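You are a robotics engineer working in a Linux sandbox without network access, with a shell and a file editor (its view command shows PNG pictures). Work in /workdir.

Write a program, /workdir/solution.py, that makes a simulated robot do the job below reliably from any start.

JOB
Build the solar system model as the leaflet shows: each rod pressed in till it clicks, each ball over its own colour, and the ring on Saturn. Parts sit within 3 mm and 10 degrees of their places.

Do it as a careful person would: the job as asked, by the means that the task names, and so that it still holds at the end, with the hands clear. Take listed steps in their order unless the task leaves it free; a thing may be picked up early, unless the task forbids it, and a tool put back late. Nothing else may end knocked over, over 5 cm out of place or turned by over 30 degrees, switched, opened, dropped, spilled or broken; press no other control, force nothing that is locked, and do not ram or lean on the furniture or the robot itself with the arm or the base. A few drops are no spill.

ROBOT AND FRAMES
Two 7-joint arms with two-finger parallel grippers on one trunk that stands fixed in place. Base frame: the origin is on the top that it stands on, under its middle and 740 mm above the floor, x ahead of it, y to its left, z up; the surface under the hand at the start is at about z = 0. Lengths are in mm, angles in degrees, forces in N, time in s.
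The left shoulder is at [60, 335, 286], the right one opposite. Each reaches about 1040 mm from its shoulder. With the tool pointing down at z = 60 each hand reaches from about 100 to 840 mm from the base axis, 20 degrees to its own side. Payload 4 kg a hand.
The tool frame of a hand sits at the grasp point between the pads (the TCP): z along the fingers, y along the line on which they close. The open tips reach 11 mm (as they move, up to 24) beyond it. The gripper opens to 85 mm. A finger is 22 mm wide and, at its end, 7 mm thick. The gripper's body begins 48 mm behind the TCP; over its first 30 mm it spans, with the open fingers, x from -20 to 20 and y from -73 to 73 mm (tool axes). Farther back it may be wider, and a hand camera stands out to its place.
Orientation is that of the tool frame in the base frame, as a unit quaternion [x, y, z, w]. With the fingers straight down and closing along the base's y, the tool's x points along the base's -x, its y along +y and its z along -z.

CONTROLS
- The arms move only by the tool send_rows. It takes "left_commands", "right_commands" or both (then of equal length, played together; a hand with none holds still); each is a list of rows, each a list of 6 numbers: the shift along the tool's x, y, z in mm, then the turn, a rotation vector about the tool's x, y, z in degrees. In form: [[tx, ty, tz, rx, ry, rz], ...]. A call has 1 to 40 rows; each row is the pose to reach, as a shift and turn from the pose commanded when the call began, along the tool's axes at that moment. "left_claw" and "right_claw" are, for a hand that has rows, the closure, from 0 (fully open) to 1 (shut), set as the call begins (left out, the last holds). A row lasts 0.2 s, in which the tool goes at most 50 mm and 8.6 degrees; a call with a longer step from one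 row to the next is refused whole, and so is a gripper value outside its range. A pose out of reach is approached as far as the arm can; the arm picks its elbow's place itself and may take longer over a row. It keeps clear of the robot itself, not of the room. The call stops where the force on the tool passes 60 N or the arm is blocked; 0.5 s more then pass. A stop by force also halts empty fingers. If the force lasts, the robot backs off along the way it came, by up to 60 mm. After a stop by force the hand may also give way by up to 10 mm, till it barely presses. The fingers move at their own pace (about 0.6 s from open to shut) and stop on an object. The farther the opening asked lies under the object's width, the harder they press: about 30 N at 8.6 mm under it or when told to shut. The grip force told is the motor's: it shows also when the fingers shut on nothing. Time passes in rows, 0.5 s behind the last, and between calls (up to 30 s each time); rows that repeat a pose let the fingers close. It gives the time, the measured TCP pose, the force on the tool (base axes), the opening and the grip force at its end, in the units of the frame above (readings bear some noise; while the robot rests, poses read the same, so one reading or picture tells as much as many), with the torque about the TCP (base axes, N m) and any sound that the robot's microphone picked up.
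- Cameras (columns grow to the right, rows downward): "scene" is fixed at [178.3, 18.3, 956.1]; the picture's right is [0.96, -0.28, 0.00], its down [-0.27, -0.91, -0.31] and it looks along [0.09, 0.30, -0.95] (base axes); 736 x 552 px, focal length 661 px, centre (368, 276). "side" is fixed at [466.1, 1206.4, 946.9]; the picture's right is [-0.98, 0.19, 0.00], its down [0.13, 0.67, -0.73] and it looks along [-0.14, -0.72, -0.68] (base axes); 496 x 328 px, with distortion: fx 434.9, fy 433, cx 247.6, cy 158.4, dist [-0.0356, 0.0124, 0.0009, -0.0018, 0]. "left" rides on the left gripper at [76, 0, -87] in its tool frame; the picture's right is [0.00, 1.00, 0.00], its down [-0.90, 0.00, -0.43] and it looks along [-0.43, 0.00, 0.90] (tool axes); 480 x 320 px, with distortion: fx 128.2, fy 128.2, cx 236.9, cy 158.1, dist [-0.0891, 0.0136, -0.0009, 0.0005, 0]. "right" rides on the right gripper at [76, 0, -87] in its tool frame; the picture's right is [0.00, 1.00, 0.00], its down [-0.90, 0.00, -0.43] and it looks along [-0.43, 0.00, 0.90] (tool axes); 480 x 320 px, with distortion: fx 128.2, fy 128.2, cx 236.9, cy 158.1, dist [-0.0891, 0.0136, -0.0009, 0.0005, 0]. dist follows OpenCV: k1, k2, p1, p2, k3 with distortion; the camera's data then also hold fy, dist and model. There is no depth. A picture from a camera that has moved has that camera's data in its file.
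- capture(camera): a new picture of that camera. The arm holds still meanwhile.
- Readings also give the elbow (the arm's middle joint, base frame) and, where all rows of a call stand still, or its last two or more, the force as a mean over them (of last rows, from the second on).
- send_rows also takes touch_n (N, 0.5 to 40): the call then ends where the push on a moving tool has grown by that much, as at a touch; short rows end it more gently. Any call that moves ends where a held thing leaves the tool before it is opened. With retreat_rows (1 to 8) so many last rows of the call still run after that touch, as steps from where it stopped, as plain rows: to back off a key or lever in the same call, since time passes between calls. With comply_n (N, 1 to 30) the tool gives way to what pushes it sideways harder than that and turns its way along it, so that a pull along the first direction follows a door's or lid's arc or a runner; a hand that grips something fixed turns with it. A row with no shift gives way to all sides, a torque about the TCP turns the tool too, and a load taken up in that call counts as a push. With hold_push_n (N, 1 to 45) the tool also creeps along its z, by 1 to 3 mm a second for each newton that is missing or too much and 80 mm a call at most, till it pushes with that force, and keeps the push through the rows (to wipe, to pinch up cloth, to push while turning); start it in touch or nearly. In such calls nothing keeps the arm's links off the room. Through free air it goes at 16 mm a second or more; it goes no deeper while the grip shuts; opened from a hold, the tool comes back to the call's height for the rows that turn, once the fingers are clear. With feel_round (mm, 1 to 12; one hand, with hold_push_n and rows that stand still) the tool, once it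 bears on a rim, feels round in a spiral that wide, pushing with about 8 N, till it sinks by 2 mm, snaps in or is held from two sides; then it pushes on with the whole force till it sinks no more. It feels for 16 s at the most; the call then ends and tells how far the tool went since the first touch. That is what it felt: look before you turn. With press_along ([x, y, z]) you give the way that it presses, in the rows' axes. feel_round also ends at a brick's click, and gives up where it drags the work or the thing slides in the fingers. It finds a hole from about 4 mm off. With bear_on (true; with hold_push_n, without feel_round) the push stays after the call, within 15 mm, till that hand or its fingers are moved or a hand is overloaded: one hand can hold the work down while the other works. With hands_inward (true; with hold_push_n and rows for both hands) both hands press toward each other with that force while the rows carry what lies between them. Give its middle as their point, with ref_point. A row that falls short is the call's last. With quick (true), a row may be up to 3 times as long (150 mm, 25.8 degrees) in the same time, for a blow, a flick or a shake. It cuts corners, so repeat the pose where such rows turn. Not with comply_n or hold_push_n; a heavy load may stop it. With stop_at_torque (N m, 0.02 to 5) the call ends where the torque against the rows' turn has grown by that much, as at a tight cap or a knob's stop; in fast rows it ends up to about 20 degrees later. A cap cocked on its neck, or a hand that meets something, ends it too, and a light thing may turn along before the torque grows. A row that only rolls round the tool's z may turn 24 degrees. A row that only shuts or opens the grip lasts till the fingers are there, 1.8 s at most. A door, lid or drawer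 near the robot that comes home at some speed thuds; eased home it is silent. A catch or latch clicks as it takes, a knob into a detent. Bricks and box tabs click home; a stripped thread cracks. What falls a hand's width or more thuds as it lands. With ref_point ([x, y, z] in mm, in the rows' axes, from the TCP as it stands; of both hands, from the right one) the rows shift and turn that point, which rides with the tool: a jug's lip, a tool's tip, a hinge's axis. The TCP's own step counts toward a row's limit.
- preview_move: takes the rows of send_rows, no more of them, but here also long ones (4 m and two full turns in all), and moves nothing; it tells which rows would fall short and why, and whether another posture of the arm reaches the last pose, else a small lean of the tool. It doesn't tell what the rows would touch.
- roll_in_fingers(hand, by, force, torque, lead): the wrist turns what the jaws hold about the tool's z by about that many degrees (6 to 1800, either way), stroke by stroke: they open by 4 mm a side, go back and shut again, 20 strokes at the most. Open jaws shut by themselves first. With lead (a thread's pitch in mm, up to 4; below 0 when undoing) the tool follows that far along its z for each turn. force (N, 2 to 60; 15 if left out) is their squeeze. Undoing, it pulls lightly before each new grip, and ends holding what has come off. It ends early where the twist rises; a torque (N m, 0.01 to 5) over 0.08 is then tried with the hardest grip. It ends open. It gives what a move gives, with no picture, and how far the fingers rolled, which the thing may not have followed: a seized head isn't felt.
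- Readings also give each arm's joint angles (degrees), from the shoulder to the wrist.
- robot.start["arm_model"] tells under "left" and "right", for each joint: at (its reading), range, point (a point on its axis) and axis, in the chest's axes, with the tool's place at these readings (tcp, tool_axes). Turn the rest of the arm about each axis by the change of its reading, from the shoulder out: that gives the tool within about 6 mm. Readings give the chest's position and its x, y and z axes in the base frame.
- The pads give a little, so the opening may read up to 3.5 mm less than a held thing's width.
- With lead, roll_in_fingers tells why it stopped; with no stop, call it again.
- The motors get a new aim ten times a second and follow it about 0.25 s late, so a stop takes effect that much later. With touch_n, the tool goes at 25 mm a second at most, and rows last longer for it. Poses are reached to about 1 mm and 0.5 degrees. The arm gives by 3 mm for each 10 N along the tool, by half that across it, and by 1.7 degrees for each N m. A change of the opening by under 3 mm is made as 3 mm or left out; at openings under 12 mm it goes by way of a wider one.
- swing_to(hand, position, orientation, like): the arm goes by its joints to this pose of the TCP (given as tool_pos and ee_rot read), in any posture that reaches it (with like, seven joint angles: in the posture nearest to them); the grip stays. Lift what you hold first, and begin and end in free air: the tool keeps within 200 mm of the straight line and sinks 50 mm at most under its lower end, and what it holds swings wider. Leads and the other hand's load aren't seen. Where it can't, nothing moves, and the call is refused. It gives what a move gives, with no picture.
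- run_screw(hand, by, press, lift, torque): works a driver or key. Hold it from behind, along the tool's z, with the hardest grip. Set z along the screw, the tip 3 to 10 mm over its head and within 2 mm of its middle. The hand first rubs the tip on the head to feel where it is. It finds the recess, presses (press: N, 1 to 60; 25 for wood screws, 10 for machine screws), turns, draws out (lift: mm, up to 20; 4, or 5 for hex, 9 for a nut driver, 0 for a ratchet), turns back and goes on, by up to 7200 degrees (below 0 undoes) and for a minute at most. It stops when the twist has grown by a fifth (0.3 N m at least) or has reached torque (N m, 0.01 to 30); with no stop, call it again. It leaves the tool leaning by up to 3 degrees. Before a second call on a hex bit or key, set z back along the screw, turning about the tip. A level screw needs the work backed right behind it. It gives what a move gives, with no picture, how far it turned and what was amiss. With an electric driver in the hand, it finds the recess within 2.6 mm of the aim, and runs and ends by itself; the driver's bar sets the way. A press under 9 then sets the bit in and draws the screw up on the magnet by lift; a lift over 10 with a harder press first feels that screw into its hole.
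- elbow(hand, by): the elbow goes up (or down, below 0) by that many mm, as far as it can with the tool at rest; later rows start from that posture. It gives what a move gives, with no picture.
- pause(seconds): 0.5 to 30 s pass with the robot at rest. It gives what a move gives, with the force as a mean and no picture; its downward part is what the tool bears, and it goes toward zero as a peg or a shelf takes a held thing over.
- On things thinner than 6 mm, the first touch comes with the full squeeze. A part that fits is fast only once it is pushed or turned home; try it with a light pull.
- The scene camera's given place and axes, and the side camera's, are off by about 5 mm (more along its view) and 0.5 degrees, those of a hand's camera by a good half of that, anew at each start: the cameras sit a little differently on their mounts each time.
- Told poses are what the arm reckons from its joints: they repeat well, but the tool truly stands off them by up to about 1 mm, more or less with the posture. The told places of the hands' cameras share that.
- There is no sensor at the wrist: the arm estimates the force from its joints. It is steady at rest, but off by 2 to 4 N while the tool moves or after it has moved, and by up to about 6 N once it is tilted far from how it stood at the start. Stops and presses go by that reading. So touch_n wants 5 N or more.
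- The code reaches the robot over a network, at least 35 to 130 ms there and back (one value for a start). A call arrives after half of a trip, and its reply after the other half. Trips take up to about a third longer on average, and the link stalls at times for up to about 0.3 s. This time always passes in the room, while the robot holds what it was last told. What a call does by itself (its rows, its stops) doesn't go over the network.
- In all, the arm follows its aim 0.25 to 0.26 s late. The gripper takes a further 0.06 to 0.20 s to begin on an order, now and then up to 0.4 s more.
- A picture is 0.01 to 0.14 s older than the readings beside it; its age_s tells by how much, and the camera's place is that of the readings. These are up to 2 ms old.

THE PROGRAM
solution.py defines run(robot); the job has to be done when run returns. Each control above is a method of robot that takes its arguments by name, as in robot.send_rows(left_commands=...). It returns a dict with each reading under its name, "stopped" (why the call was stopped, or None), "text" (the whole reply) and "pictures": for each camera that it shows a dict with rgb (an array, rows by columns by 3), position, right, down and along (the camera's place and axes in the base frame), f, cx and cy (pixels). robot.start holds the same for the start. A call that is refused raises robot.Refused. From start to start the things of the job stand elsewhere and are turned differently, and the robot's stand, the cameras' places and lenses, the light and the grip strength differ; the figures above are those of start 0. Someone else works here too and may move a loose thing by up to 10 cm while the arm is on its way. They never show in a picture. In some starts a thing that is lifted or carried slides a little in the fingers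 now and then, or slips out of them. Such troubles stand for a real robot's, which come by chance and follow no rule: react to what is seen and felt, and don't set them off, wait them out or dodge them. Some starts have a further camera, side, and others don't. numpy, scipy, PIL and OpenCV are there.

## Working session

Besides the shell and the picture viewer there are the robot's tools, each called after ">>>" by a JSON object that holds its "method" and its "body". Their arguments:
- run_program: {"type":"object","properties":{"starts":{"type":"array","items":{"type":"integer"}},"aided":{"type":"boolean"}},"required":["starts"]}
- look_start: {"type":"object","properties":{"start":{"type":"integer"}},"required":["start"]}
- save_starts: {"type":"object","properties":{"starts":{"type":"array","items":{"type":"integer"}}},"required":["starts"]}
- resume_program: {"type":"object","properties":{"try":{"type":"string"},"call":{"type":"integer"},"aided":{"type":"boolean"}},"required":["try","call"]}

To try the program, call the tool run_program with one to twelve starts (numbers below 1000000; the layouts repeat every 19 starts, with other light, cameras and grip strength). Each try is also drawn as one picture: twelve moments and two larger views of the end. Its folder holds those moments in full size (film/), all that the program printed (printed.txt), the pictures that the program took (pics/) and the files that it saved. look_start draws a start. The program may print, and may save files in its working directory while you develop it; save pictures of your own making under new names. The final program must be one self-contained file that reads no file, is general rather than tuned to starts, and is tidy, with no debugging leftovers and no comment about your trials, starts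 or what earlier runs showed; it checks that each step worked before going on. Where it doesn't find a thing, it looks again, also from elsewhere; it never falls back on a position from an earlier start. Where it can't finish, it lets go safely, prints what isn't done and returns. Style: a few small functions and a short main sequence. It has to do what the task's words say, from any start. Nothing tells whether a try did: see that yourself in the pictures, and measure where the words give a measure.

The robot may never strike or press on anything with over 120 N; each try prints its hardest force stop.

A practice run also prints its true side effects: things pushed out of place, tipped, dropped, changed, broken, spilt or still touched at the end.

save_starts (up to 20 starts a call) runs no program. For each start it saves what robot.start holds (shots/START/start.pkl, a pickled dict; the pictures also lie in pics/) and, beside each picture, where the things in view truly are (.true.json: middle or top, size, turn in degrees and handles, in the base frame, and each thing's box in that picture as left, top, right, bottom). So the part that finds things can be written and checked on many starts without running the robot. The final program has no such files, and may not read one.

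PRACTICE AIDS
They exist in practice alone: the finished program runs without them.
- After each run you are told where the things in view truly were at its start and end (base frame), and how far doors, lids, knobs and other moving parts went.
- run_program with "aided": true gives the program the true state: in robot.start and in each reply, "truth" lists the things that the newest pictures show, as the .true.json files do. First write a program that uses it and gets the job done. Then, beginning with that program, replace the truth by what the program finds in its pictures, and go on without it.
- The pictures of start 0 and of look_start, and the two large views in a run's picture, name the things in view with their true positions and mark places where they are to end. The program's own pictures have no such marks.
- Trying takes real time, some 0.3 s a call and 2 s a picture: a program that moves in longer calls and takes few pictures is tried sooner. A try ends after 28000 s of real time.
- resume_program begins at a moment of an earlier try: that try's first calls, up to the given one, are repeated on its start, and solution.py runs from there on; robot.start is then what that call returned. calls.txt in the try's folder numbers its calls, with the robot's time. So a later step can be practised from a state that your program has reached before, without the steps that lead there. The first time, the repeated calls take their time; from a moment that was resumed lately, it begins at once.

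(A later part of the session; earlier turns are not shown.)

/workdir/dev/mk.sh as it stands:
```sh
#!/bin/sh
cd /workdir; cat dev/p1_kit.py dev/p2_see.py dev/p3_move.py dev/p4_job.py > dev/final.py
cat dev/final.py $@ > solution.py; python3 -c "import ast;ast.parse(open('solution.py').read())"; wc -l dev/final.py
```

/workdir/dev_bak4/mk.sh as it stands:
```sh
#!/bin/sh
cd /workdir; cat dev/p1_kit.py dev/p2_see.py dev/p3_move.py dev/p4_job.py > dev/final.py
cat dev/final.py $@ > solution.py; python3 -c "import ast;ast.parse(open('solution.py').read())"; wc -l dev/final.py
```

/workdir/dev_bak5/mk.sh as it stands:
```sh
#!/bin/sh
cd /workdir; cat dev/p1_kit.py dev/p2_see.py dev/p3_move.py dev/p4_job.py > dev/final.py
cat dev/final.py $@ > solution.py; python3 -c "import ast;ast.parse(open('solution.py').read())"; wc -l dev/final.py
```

```bash
cd /workdir && cat dev/p4_job.py
```

```text
# ---------------------------------------------------------------- knowing where things are

LOOKOUTS = (("right", (140, 80, 260, 100, 10)), ("right", (290, 240, 280, 60, 15)),
            ("left", (420, 470, 280, 20, 0)), ("left", (330, 620, 280, 50, 0)))
TABLE_EDGES = np.array([(-0.707, 0.707, 260), (0.707, -0.707, 360)])


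def on_table(points, margin=0):
    return (points[:, :2] @ TABLE_EDGES[:, :2].T < TABLE_EDGES[:, 2] - margin).all(1)


class Bench:
    """The hands, and what is known about the table. felt is what fingers have met."""
    def __init__(self, robot):
        self.robot, self.hands = robot, {side: Hand(robot, side) for side in SHOULDERS}
        self.rods, self.balls, self.ring = [Rod(p) for p in PLANETS], [Ball(p) for p in PLANETS], Ring()
        self.parts = [*self.rods, *self.balls, self.ring]
        self.disc, self.rack, self.tray, self.stand, self.leaflet = None, None, None, None, None
        self.scene_mount, self.first_view, self.felt = np.zeros(6), None, np.zeros((0, 4))

    def goal(self, part):
        return placed(SOCKETS[part.planet], self.disc) + part.seat * UP

    def in_place(self, part):
        return part.pos is not None and part.upright and np.linalg.norm(part.pos - self.goal(part)) < 3

    def set_disc(self, pose, doubt=0.0):
        """Notes the disc's pose, if it differs by more than doubt from the known one, and moves what is on it along."""
        pose, sockets = np.r_[pose[:2], DISC_TOP, pose[3]], list(SOCKETS.values())
        if self.disc is None or np.abs(placed(sockets, pose) - placed(sockets, self.disc)).max() > doubt:
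            riding = [part for part in self.parts if self.disc is not None and self.in_place(part)]
            self.disc = pose
            for part in riding:
                part.pos = self.goal(part)

    def boards(self):
        """The rack and the tray as far as they are known: pose, half sizes and top."""
        boards = (self.tray, TRAY_HALF, TRAY_TOP), (self.rack, RACK_HALF, RACK_TOP)
        return [board for board in boards if board[0] is not None]

    def nests(self):
        """The rack's holes that rods have been drawn from."""
        return np.reshape([rod.nest for rod in self.rods if rod.nest is not None], (-1, 3))

    def floor(self, points):
        """The height of what lies under the points."""
        height = np.where(outside(points, [(*self.disc[:2], DISC_RADIUS)]), 0.0, DISC_TOP)
        for pose, half, top in self.boards():
            height[(np.abs(relative(points, pose)[:, :2]) < half).all(1)] = top
        return height

    def known(self, *without):
        """The parts whose places are known, as spheres."""
        spheres = [part.spheres() for part in self.parts if part.pos is not None and part not in without]
        return np.concatenate([np.zeros((0, 4)), *spheres])

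    def obstacles(self, *without):
        pegs = [] if self.tray is None else placed(PEGS, self.tray)
        pegs = [beads(peg, peg + (PEG_HEIGHT - 3) * UP, 3) for peg in pegs]
        leaflet = [] if self.leaflet is None else [np.insert(placed(LEAFLET, self.leaflet), 3, 60, 1)]
        return np.concatenate([ROBOT_BODY, self.felt, self.known(*without), *pegs, *leaflet])

    def crowd(self, point, *without):
        """The obstacles, with those of the disc, the rack and the tray that are higher than the floor at the point."""
        rings = [radius * heading(np.arange(0, 360, 700 / radius)) for radius in np.arange(DISC_RADIUS - 8, 0, -20)]
        tops = [np.concatenate(rings) + self.disc[:3]]
        for pose, half, top in self.boards():
            x, y = np.meshgrid(*(np.linspace(8 - size, size - 8, 13) for size in half))
            tops.append(placed(np.c_[x.ravel(), y.ravel(), 0 * x.ravel()], pose) * [1, 1, 0] + top * UP)
        tops = np.concatenate(tops)
        raised = np.insert(tops[tops[:, 2] > self.floor(point[None]) + 3] - 8 * UP, 3, 8, 1)
        return np.r_[self.obstacles(*without), raised]

    def places(self, part, area, step):
        """Where in the area the part's middle could be: resting on something, and not where another thing is."""
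        taken = [(*other.pos[:2], 0.4 * (other.width + part.width))
                 for other in self.parts if other.pos is not None and other is not part and not other.lying]
        stand = [] if self.stand is None else [(*self.stand[:2], RING_INNER)]
        cells = grid(area, 0, step).reshape(-1, 3)
        along, before, _ = relative(cells, self.leaflet).T
        cells = cells[on_table(cells, -30) & ((before > 2) | (abs(along) > LEAFLET_REACH - 10))]
        cells = cells[outside(cells, taken + part.ruled_out + ([] if part is self.ring else stand))]
        cells[:, 2] = np.max([self.floor(cells + point) - point[2] for point in part.underside()], 0)
        if part is self.ring:
            cells[~outside(cells, stand) | (not stand), 2] = STAND_TOP + part.foot
        elif isinstance(part, Rod) and part.upright and self.rack is not None:
            holes, reach = (placed(RACK_HOLES, self.rack), 20) if part.nest is None else (self.nests(), 6)
            cells[~outside(cells, np.insert(holes[:, :2], 2, reach, 1)), 2] = RACK_FLOOR + part.foot
        return cells

    def park(self, *hands):
        for hand in hands:
            hand.travel(np.array(PARKING[hand.side], float), self.obstacles())

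    def use(self, hand):
        """Takes the other hand out of this one's way."""
        self.park(*(other for other in self.hands.values() if other is not hand))
        return hand

    def overviews(self):
        """Views of the table: from the fixed camera, then from the hands at several places."""
        self.park(*self.hands.values())
        yield View(self.robot.capture(camera="scene")["pictures"]["scene"], self.scene_mount)
        for side, pose in LOOKOUTS:
            self.use(self.hands[side]).travel(np.array(pose, float), self.obstacles())
            yield self.hands[side].look()


def disc_in(view, guess=None):
    """The disc's pose in this view, near the guess or else anywhere; None if it does not show."""
    pose = None if guess is None else fit_disc(view, guess, trusted=True)
    return fit_disc(view, spot_disc(view)) if pose is None else pose


def find_disc(bench):
    """Notes where the disc is now."""
    for view in bench.overviews():
        pose = disc_in(view, bench.disc)
        if pose is not None:
            return bench.set_disc(pose, 2.5)
    raise Setback("the disc is nowhere to be seen")


def spot(bench, views, part, area, step, odds=lambda cells: np.ones(len(cells))):
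    """Notes the likeliest place in the area, and the likeliest attitude, for the part; gives their score."""
    on_the_model = bench.goal(part) + np.arange(0, 1 if isinstance(part, Rod) else part.entry, 4)[:, None] * UP
    options = [(0.0, None, UP)]
    for part.axis in part.attitudes(part.pos is not None):
        cells = bench.places(part, area, step)
        if part.strayed and part.upright:
            cells = np.r_[cells, on_the_model]
        weight = odds(cells)
        cells, weight = cells[weight > 0.3], weight[weight > 0.3]
        if len(cells):
            score = weight * np.mean([likeness(view, part, cells) for view in views], 0)
            options.append((score.max(), cells[score.argmax()], part.axis))
    score, part.pos, part.axis = max(options, key=lambda option: option[0])
    return score


def find_parts(bench, view):
    """Notes the rack, the tray and the parts that show in this view and have no known place yet."""
    busy = [(*bench.disc[:2], DISC_RADIUS)]
    if bench.rack is None:
        bench.rack = spot_holder(view, bench.rods, RACK_HOLES, RACK_FLOOR, busy)
        for rod, hole in zip(bench.rods, [] if bench.rack is None else placed(RACK_HOLES, bench.rack)):
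            rod.pos = hole + rod.foot * UP
    if bench.tray is None:
        bench.tray = spot_holder(view, bench.balls, PEGS, TRAY_TOP, busy)
    for ball, peg in zip(bench.balls, [] if bench.tray is None else placed(PEGS, bench.tray)):
        if ball.pos is None and spot(bench, [view], ball, around(peg, 42), 1.5) < 0.33:
            ball.pos = None
    if bench.ring.pos is None:
        if spot(bench, [view], bench.ring, WORK_AREA, 2.5) < 0.5:
            bench.ring.pos = None
        bench.stand = bench.ring.pos


def survey(bench):
    """Finds all things anew."""
    for count, view in enumerate(bench.overviews()):
        if count == 0:
            bench.first_view, bench.leaflet = view, spot_leaflet(view)
            bench.rack, bench.tray, bench.stand = None, None, None
            for part in bench.parts:
                part.pos = None
        find_parts(bench, view)
        if all(part.pos is not None for part in bench.parts):
            break
    bench.first_view.hide(bench.known())


def search(bench, part):
    """Looks for a part that is no longer where it was, above all where the fixed camera's picture has changed."""
    def odds(cells):
        change = novelty(views[0], bench.first_view, part.body(cells, views[0].eye)).mean(1)
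        return change if len(views) == 1 else np.maximum(change, 0.55)

    part.strayed, part.lost, part.axis, views = True, True, UP, []
    for view in bench.overviews():
        view.hide(bench.known(part))
        views.append(view)
        if spot(bench, [view], part, WORK_AREA, 3, odds) > 0.33:
            return
        part.pos = None
    part.ruled_out = []
    raise Setback("it is nowhere to be seen")


def look_around(bench, hand, poses, spheres, traits, count):
    """Views from so many of the poses, chosen to differ as much as can be in their traits."""
    chosen = [0]
    while len(chosen) < min(count, len(poses)):
        chosen.append(np.linalg.norm(traits[:, None] - traits[chosen], axis=2).min(1).argmax())
    for pose in sorted(poses[chosen], key=lambda p: hand.joints(p[None])[0, 6]) if len(poses) else []:
        try:
            bench.use(hand).travel(pose, spheres)
            yield hand.look()
        except Setback:
            if hand.stopped:
                raise


def calibrate_hand(bench, hand):
    """Looks at the disc from several sides to learn how the hand's camera truly sits."""
    hand.mount = np.zeros(6)
    poses, spheres = poses_at(bench.disc[:3], [5, 0, 135], range(-20, 41, 10)), bench.obstacles()
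    poses = poses[hand.rate(poses, hand.opening, spheres, 45, [0]) < 0.8]
    views = list(look_around(bench, hand, poses, spheres, tool_axes(poses).reshape(-1, 9), 5))
    discs = [fit_disc(view, spot_disc(view, around(bench.disc, 130))) for view in views]
    seen = [(view, disc) for view, disc in zip(views, discs) if disc is not None]
    if len(seen) < 3:
        raise Setback(f"the {hand.side} camera does not see the disc")
    hand.mount, disc, disagreement = calibrate(*zip(*seen))
    if disagreement > 4:
        raise Setback("the disc moved while it was measured")
    bench.set_disc(disc)


def align_overview(bench):
    """Corrects the fixed camera's place by the disc as the hands have measured it."""
    view = next(bench.overviews())
    seen = disc_in(view)
    if seen is not None:
        on_top = view.eye + (seen[:3] - view.eye) * (DISC_TOP - view.eye[2]) / (seen[2] - view.eye[2])
        if np.linalg.norm(bench.disc[:3] - on_top) < 25:
            bench.scene_mount[:3] += view.axes @ (bench.disc[:3] - on_top)


def get_ready(bench):
    """Finds the kit, brings the cameras into agreement, and finds it again with them."""
    find_disc(bench)
    survey(bench)
    for hand in bench.hands.values():
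        calibrate_hand(bench, hand)
    align_overview(bench)
    survey(bench)


# ---------------------------------------------------------------- handling the parts

LOWEST_TILT, HIGHEST_TILT, SPARE_TILT = -38, 52, 5


def open_for(part):
    return min(max(part.width + 14, 28), FULL_OPENING)


def hold_for(part, room, *tilts):
    """Where the pads are to meet the part, whose middle is room above the floor: as deep as these tilts allow."""
    sin, cos = np.sin(np.radians(tilts)), np.cos(np.radians(tilts))
    aside = -6 * sin.mean(0)
    depth = np.minimum(((room - 1.3 - 11 * abs(sin) - aside * sin) / cos).min(0), 14)
    return np.stack([aside, 0 * aside, tip(part.width) - depth], -1), depth


def best_pose(hand, poses, opening, spheres):
    cost = hand.rate(poses, opening, spheres)
    return poses[cost.argmin()], cost.min()


def plan_direct(bench, part, hands):
    """The hand, the pose and the tilt that suit both taking the upright part and setting it in its place, or None."""
    near, best = bench.crowd(part.pos, part), (8.0, None)
    far = bench.obstacles(*(other for other in bench.parts if other.planet == part.planet))
    for rank, tilt in enumerate(part.tilts if part.upright else ()):
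        hold, depth = hold_for(part, part.pos[2] - bench.floor(part.pos[None])[0], tilt)
        above, cost = part.handle * UP, 0.15 * rank + max(1 - depth, 0)
        for hand in hands:
            if cost < best[0]:
                grasp, taking = best_pose(hand, poses_at(part.pos + above, hold, [tilt]), open_for(part), near)
                setting = best_pose(hand, poses_at(bench.goal(part) + above, hold, [tilt]), open_for(part), far)[1]
                best = cheapest([best, (cost + taking + setting, (hand, grasp, tilt))])
    return best[1]


def plan_turn(bench, part, hands):
    """The hand, the pose, and the tilt for setting down, that bring a part as near to upright as can be.

    A lying rod is either stood up in one go, or else carried to where that can be done."""
    rod, room = isinstance(part, Rod), part.pos[2] - bench.floor(part.pos[None])[0]
    yaws = bearing(part.axis) + np.array([0, 180]) if part.lying else YAWS
    poses = poses_at(part.pos, np.zeros(3), np.arange(LOWEST_TILT, HIGHEST_TILT + 1, 6), yaws)
    axis, tilts = part.axis @ tool_axes(poses), poses[:, 4]
    nearer_end = -np.sign(axis[:, 2:])
    top = nearer_end * axis if rod and part.lost else axis
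    final = righting_tilt(top).clip(LOWEST_TILT, HIGHEST_TILT)
    lean = np.degrees(np.arccos((top * heading(final - 90)[:, [0, 2, 1]]).sum(1).clip(-1, 1)))
    if part.lying:
        final, lean = np.where(lean < SPARE_TILT, righting_tilt(top), tilts), np.where(lean < SPARE_TILT, 0, 90)
    low = [tilts] if part.lying else [final] if rod else [tilts, final]
    hold, depth = hold_for(part, min(room, part.width / 2), *low)
    poses[:, :3] += part.handle * nearer_end * part.axis - np.einsum("nij,nj->ni", tool_axes(poses), hold)
    cost = np.array([hand.rate(poses, open_for(part), bench.crowd(part.pos, part), 10) for hand in hands])
    cost += lean / 20 + (np.abs(tilts) + np.abs(final)) / 150 + (0 if rod else np.maximum(4.5 - depth, 0))
    cost += [[hand.side == "right"] for hand in hands]  # only the left hand reaches the rack
    which, best = np.unravel_index(cost.argmin(), cost.shape)
    if cost.min() > 25:
        raise Setback("no hand can get at it")
    return hands[which], poses[best], final[best]


def plan_grasp(bench, part, hands):
< truncated lines 305-329 >
..., 70 + back) for back in (0, 25, 50, 80) for aside in (70, 45)]
        poses = np.array([np.r_[part.pos - axes @ sight, grasp[3:]] for sight in sights])
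        cost = hand.rate(poses, hand.opening, spheres, 25, [0]) + np.arange(len(poses)) * 0.05
        if cost.min() < 3 or not (side or views):
            hand.travel(poses[cost.argmin()], spheres)
            views.append(hand.look())
    locate(bench, part, views)


def examine(bench, part):
    """Looks at a part that has strayed from all sides, to learn how it lies."""
    spheres = bench.crowd(part.pos)
    poses = np.concatenate([poses_at(part.pos, [0, 0, back], (-36, -24, -10, 10, 30)) for back in (60, 90, 130)])
    hand, free = max(((hand, hand.rate(poses, hand.opening, spheres, 25, [0]) < 1.5) for hand in bench.hands.values()),
                     key=lambda option: option[1].sum())
    sights = unit(poses[:, :3] + tool_axes(poses) @ CAMERA - part.pos)
    views, others = list(look_around(bench, hand, poses[free], spheres, sights[free], 6)), bench.known(part)
    for view in views:
        view.hide(others[np.linalg.norm(others[:, :3] - view.eye, axis=1) < np.linalg.norm(part.pos - view.eye)])
    left_at = part.pos
    locate(bench, part, views, 50)
    if isinstance(part, Ball):
        way, darkness = spot_hole(views, part)
        rolled = Rotation.from_rotvec(np.cross(UP, part.pos - left_at) / (part.width / 2)).apply(part.axis)
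        if darkness > 0.27:
            part.axis, part.lost = -way, False
        else:  # the hole is on the underside: reckon from how the ball was set down and has rolled
            part.axis = rolled if -0.3 < rolled[2] < 0.95 and not part.lost else UP


def close_on(bench, hand, part, grasp):
    """Comes down round the part, feeling for anything in the way, and shuts the fingers."""
    hand.travel(grasp + 45 * RISE, bench.crowd(part.pos))
    hand.push(grasp[:3] + 4 * UP - hand.pose[:3], step=4, touch_n=8)
    if hand.stopped:
        tips = [(0, side * (hand.opening / 2 + 4), tip(hand.opening) + 4) for side in (-1, 1)]
        bench.felt = np.r_[bench.felt[-2:], np.insert(hand.pos + tips @ hand.axes.T, 3, 3, 1)]
        part.pos = None if part.strayed else part.pos
        raise Setback("the fingers met something on the way down")
    hand.move(grasp, step=2)
    hand.grip(0)
    if not 0.75 * part.width < hand.opening < part.width + 2:
        part.rule_out(part.pos)
        raise Setback("the fingers did not close on it")


def take(bench, hand, part, grasp, final_tilt):
    """Grips the part, notes how it sits in the hand, and lifts it."""
    close_on(bench, hand, part, grasp)
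    if isinstance(part, Rod):
        if part.nest is None and part.upright and abs(part.pos[2] - part.foot - RACK_FLOOR) < 3:
            part.nest = np.r_[part.pos[:2], RACK_TOP]
        if part.lost and part.axis @ hand.axes[:, 2] > 0:
            part.axis = -part.axis
    hand.load = Load(part, hand.pos, hand.axes, final_tilt)
    for each in bench.hands.values():
        each.clicked = False
    part.pos, part.axis, part.strayed, part.ruled_out, bench.felt = None, UP, True, [], bench.felt[:0]
    hand.push(12 * UP, step=4, touch_n=22)
    if hand.stopped:
        hand.grip(open_for(part))
        raise Setback("it does not come loose")
    hand.rise(18)


def plan_seat(bench, hand):
    """The pose that would set the held part in its place; None if the hand cannot."""
    load, part = hand.load, hand.load.part
    others = bench.obstacles(*(other for other in bench.parts if other.planet == part.planet))
    seat, cost = best_pose(hand, poses_at(bench.goal(part), load.middle, [load.tilt]), open_for(part), others)
    can_stand = abs(load.axis[1]) < 0.1 and LOWEST_TILT - SPARE_TILT - 2 < load.tilt < HIGHEST_TILT + SPARE_TILT + 2
    return seat if cost < 8 and can_stand else None


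def carry(bench, hand, part):
    """Brings the held part over its place, as the hand's camera sees that; gives the pose that would seat it."""
    checked = False
    for _ in range(5):
        goal, seat = bench.goal(part), plan_seat(bench, hand)
        if seat is None:
            raise Setback("its place is out of reach")
        bench.use(hand).travel(seat + (part.entry + 40) * RISE, bench.obstacles())
        view = hand.look()
        slid = 0 if isinstance(part, Rod) else slide(view, hand)
        view.hide([(*hand.pos + hand.axes @ hand.load.middle, part.width / 2)])
        disc = disc_in(view, bench.disc)
        if disc is not None:
            bench.set_disc(disc)
        elif not checked:
            checked = True
            find_disc(bench)
            continue
        shift = bench.goal(part) - goal
        if np.linalg.norm(shift) < 5:
            return seat + np.r_[shift - slid, 0, 0]
    raise Setback("the disc does not stay put")


def slide(view, hand):
    """How far to the side the held part is seen from where it is thought to be."""
    part = copy.copy(hand.load.part)
    part.pos = expected = hand.pos + hand.axes @ hand.load.middle
    return (fit_part([view], part, [2, 2, 1]) > 0.4) * (part.pos - expected) * [1, 1, 0]


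def next_try(part, misses):
    """Where the hole most likely is, given the places (x, y, height) at which the part was stopped."""
    holes = grid(around(np.zeros(2), 8), 0, 0.2).reshape(-1, 3)[:, :2]
    away = np.linalg.norm(holes[:, None] - misses[:, :2], axis=-1)
    tops = misses[:, 2] + np.maximum(part.funnel - away, 0)
    top = np.median(tops, 1)
    cost = 1.5 * np.log1p(((tops - top[:, None]) / 0.35) ** 2).sum(1) + np.log1p(((top - part.entry) / 0.6) ** 2)
    cost += 2 * np.log1p((holes ** 2).sum(1) / 1.5 ** 2) + 3 * np.exp(-(away / part.capture) ** 4).sum(1)
    return holes[cost.argmin()]


def lower_in(hand, part, seat):
    """Lowers the part till it touches; where that is too early, tries again a little to one side."""
    misses, above = np.zeros((0, 3)), part.entry + 4
    hand.push(seat[:3] + above * UP - hand.pose[:3], step=4, touch_n=6)
    if hand.stopped:
        above = hand.pos[2] - seat[2] + 5
    for _ in range(14):
        aim = seat[:3] + np.r_[next_try(part, misses) if len(misses) else (0, 0), above]
        if len(misses) or hand.stopped:
            hand.push((aim[2] - hand.pose[2]) * UP, step=4)
            hand.move(aim, step=8)
        hand.push(-(above + 4) * UP, touch_n=5.5)
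        if hand.stopped and 3 < hand.pos[2] - seat[2] < part.entry - 3.5:
            hand.push((seat[2] - 1 - hand.pose[2]) * UP, touch_n=9)
        if hand.pos[2] - seat[2] < part.entry - part.catch:
            return True
        misses = np.r_[misses, [hand.pos - seat[:3]]]
        above = max(misses[:, 2].max(), part.entry) + 3
    hand.push(40 * UP, step=8)
    return False


def press_home(bench, hand, rod):
    """Presses on the rod's top with shut fingers, harder step by step, till it clicks; tells whether it has."""
    top, spheres = bench.goal(rod) + rod.foot * UP, bench.obstacles(rod)
    poses = poses_at(top, [0, 0, tip(0)], (0, -5, -10, -15, -20, -25))
    cost = hand.rate(poses, 0, spheres, lifts=[-15, 0, 20]) + np.abs(poses[:, 4]) / 15
    cost += np.linalg.norm(tool_axes(poses) - hand.axes, axis=(1, 2)) / 5
    pose = poses[cost.argmin()]
    hand.rise(max(pose[2] + 14 - hand.pose[2], 0), 15)
    hand.grip(0)
    hand.travel(pose + 10 * RISE, spheres)
    idle, fingers = hand.force[2], hand.axes[:, 2]
    down = unit(-UP - fingers[2] * fingers)
    hand.push(-10 * UP, step=2)
    for _ in range(12):
        if hand.clicked or hand.stopped or hand.force[2] - idle > 50 or hand.pos[2] < pose[2] - 8:
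            break
        hand.push(2.5 * down, step=1.3)
    clicked = any(each.clicked for each in bench.hands.values())
    at_bottom = hand.force[2] - idle > 50 and abs(hand.pos[2] - pose[2]) < 2
    hand.push(pose[:3] + 12 * UP - hand.pose[:3], step=6)
    if not (clicked or at_bottom):
        rod.pos = None
        raise Setback("it did not go home")
    return clicked


def confirm(bench, hand, part, drop):
    """Backs off and looks whether the part, let go at drop above its place, sits there."""
    hand.rise(45, 15)
    if fit_part([hand.look()], part, [0.7, 0.7, np.clip(drop, 0.7, 3)]) < 0.3 or not bench.in_place(part):
        part.pos = bench.goal(part)
        raise Setback("it does not seem to sit right")


def resting_places(bench, part, height):
    """Places for the part's middle, with their costs: emptied rack holes, where it stays put, and the free table."""
    spots = grid(around(bench.disc, 240), 0, 40).reshape(-1, 3)
    spots = spots[on_table(spots, 70) & (bench.floor(spots) == 0)]
    spots = spots[outside(spots, bench.crowd(spots[0])[:, [0, 1, 3]] + [0, 0, part.foot + 15])]
    nests = bench.nests()[:0] if part.lying or part is bench.ring else bench.nests()
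    nests = nests[outside(nests, bench.known()[:, [0, 1, 3]] + [0, 0, part.width / 2 + 8])]
    sunk = part.entry if isinstance(part, Rod) else 0
    return [*((3, spot + height * UP) for spot in spots), *((0, nest + (height - sunk) * UP) for nest in nests)]


def regrasp_cost(hand, part, spot, ways, spheres):
    """For each direction of the part's axis, how hard it is to take it at the spot so that it can be turned up."""
    costs = []
    for tilt, turn in (LOWEST_TILT, 0), (HIGHEST_TILT, 180):
        poses = poses_at(spot, hold_for(part, part.width / 2, tilt)[0], [tilt], bearing(ways.T) + turn)
        poses[:, :3] += part.handle * ways
        costs.append(hand.rate(poses, open_for(part), spheres, 10, [0, 45]))
    return np.min(costs, 0).clip(0, 6)


def plan_rest(bench, hand):
    """The pose for setting the held part down: at the tilt meant for that, or else at a smaller one."""
    load, part = hand.load, hand.load.part
    for tilt in np.multiply(load.resting_tilt, (1, 0.6, 0)):
        axes, options = tool_axes(np.array([0, 0, 0, 0, tilt])), []
        part.axis, fingers = axes @ load.axis, (corners(hand_boxes(part.width)[:1]) - load.middle) @ axes[2]
        for extra, spot in resting_places(bench, part, max(1 - fingers.min(), -np.min(part.underside(), 0)[2])):
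            poses, spheres = poses_at(spot, load.middle, [tilt], YAWS[::2]), bench.crowd(spot)
            cost = hand.rate(poses, open_for(part), spheres, lifts=[0, 40])
            later = 0 if part.upright else regrasp_cost(hand, part, spot, tool_axes(poses) @ load.axis, spheres)
            options += zip((cost + later + extra)[cost < 6], poses[cost < 6])
        if options:
            return cheapest(options)[1]
    raise Setback("there is no room to set it down")


def put_down(bench, hand):
    """Sets the held part down gently, for a new grip."""
    load, part, pose = hand.load, hand.load.part, plan_rest(bench, hand)
    bench.use(hand).travel(pose + 40 * RISE, bench.crowd(np.zeros(3)))
    if isinstance(part, Rod) and bench.floor((pose[:3] + hand.frame @ load.middle)[None]) > 0:
        if not lower_in(hand, part, pose):
            hand.give_up(pose, "no rack hole was felt")
    else:
        hand.push(-29 * UP, step=4, touch_n=6)
        if not hand.stopped:
            hand.push(-20 * UP, step=1, touch_n=5)
    part.pos, part.axis = hand.pos + hand.axes @ load.middle, hand.axes @ load.axis
    part.axis = UP if part.upright else part.axis
    hand.grip(open_for(part))
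    hand.rise(45)


def let_go(bench):
    """Leaves both hands empty and clear of everything."""
    for hand in bench.hands.values():
        if hand.pos[2] < 200:
            if not hand.load:
                hand.grip(hand.opening + 8)
            hand.rise(45)
        if hand.load:
            put_down(bench, hand)
    bench.park(*bench.hands.values())


def fetch(bench, part):
    """Takes the part unless it is in its place, and gives the hand. A fallen one is turned up, if need be in goes."""
    for _ in range(5):
        if part.pos is None:
            find_disc(bench)
            search(bench, part)
        if part.strayed and (isinstance(part, Rod) or not bench.in_place(part)):
            examine(bench, part)
        hand, grasp, _ = plan_grasp(bench, part, list(bench.hands.values()))
        bench.use(hand).grip(open_for(part))
        if not part.lying:
            measure(bench, hand, part, grasp)
        if bench.in_place(part):
            return hand
        take(bench, hand, part, *plan_grasp(bench, part, [hand])[1:])
        if plan_seat(bench, hand) is not None:
            return hand
        put_down(bench, hand)
    raise Setback("it does not stay upright")


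def place(bench, hand, part):
    """Sets the held part in its place and lets go."""
    seat = carry(bench, hand, part)
    if not lower_in(hand, part, seat):
        if isinstance(part, Ball):  # it is to be set down turned, so that its hole shows
            part.lost, hand.load.resting_tilt = True, LOWEST_TILT if hand.load.tilt > 7 else HIGHEST_TILT
        raise Setback("it does not go in")
    hand.grip(open_for(part))
    part.pos = bench.goal(part)
    if not isinstance(part, Rod):
        confirm(bench, hand, part, hand.pos[2] - seat[2])


def install(bench, part):
    """One step of the leaflet."""
    hand = fetch(bench, part)
    if hand.load:
        place(bench, hand, part)
    if isinstance(part, Rod) and not press_home(bench, hand, part) and part.lost:
        part.axis, part.lost = -UP, False
        raise Setback("it did not click, so it is tried the other way up")
    part.done = True


def review(bench):
    """Marks the balls and the ring as not done where the fixed camera does not see them in their places."""
    find_disc(bench)
    view = next(bench.overviews())
    for part in (*bench.balls, bench.ring):
        if part.done and likeness(view, part, grid(around(part.pos, 6), part.pos[2], 1).reshape(-1, 3)).max() < 0.3:
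            part.done = False


def insist(bench, name, step, *arguments, attempts=8):
    """Does a step, and begins it anew after a setback; tells whether it worked in the end."""
    for attempt in range(attempts):
        try:
            if attempt:
                let_go(bench)
            step(bench, *arguments)
            return True
        except (Setback, bench.robot.Refused) as setback:
            print(f"{name}: {setback}")
    return False


def build(bench):
    """Installs the parts in the leaflet's order, each once those under it are there."""
    for index, part in enumerate(bench.parts):
        if not part.done and all(other.done for other in bench.parts[:index] if other.planet == part.planet):
            if not insist(bench, part.name, install, part):
                insist(bench, part.name, let_go)


def run(robot):
    bench = Bench(robot)
    if insist(bench, "getting ready", get_ready):
        build(bench)
        insist(bench, "looking it over", review, attempts=2)
        build(bench)
    insist(bench, "clearing the hands", let_go)
    missing = [part.name for part in bench.parts if not part.done]
    print("Not done: " + ", ".join(missing) if missing else "The model is built.")
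```

```bash
cd /workdir && rm -rf dev_bak6 && cp -r dev dev_bak6 && sh dev/mk.sh && cmp solution.py dev/final.py && grep -n "open(\|pickle\|truth\|imwrite" solution.py; md5sum solution.py; head -30 solution.py
```

```text
1379 dev/final.py
314b2c03e44cfe8d6b43ce8712cab75f  solution.py
"""Builds the solar system model: nine rods clicked into the disc, nine balls on them, the ring on Saturn."""
import copy
import itertools
import re

import cv2
import numpy as np
from scipy.ndimage import maximum_filter
from scipy.optimize import least_squares
from scipy.spatial.transform import Rotation

UP = np.array([0.0, 0.0, 1.0])

# ---------------------------------------------------------------- the kit (mm, degrees)

DISC_TOP, DISC_RADIUS, SOCKET_RADIUS, SOCKET_DEPTH = 24.0, 128.0, 12.0, 15.0
RACK_TOP, RACK_FLOOR, RACK_PITCH, RACK_HALF = 24.0, 6.0, (60.0, 50.0, 0.0), (77.0, 67.0)
TRAY_TOP, PEG_HEIGHT, TRAY_PITCH, TRAY_HALF = 12.0, 10.0, (85.0, 72.0, 0.0), (110.0, 95.0)
ROD_RADIUS, BALL_FLAT, LEDGE_RADIUS, LEDGE_DROP = 4.0, 6.0, 22.0, 3.5
RING_OUTER, RING_INNER, RING_THICKNESS, STAND_TOP = 29.0, 19.0, 5.0, 14.0
LEAFLET_REACH, LEAFLET_LENGTH, LEAFLET_SLOPE = 210.0, 300.0, 60.0

# A tone is (log red/green, log green/blue, log brightness against the picture's bright parts).
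RODS = {  # length, tone
    "white": (58.0, (0.01, 0.04, -0.05)),
    "grey": (80.0, (0.0, 0.01, -0.6)),
    "black": (102.0, (0.02, 0.04, -1.4)),
}
PLANETS = {  # in the leaflet's order: rod, socket (radius, angle), ball radius, peg on the tray, tone
    "neptune": ("white", (112, 356), 16.5, (1, 0), (0.15, -0.62, -0.75)),
```

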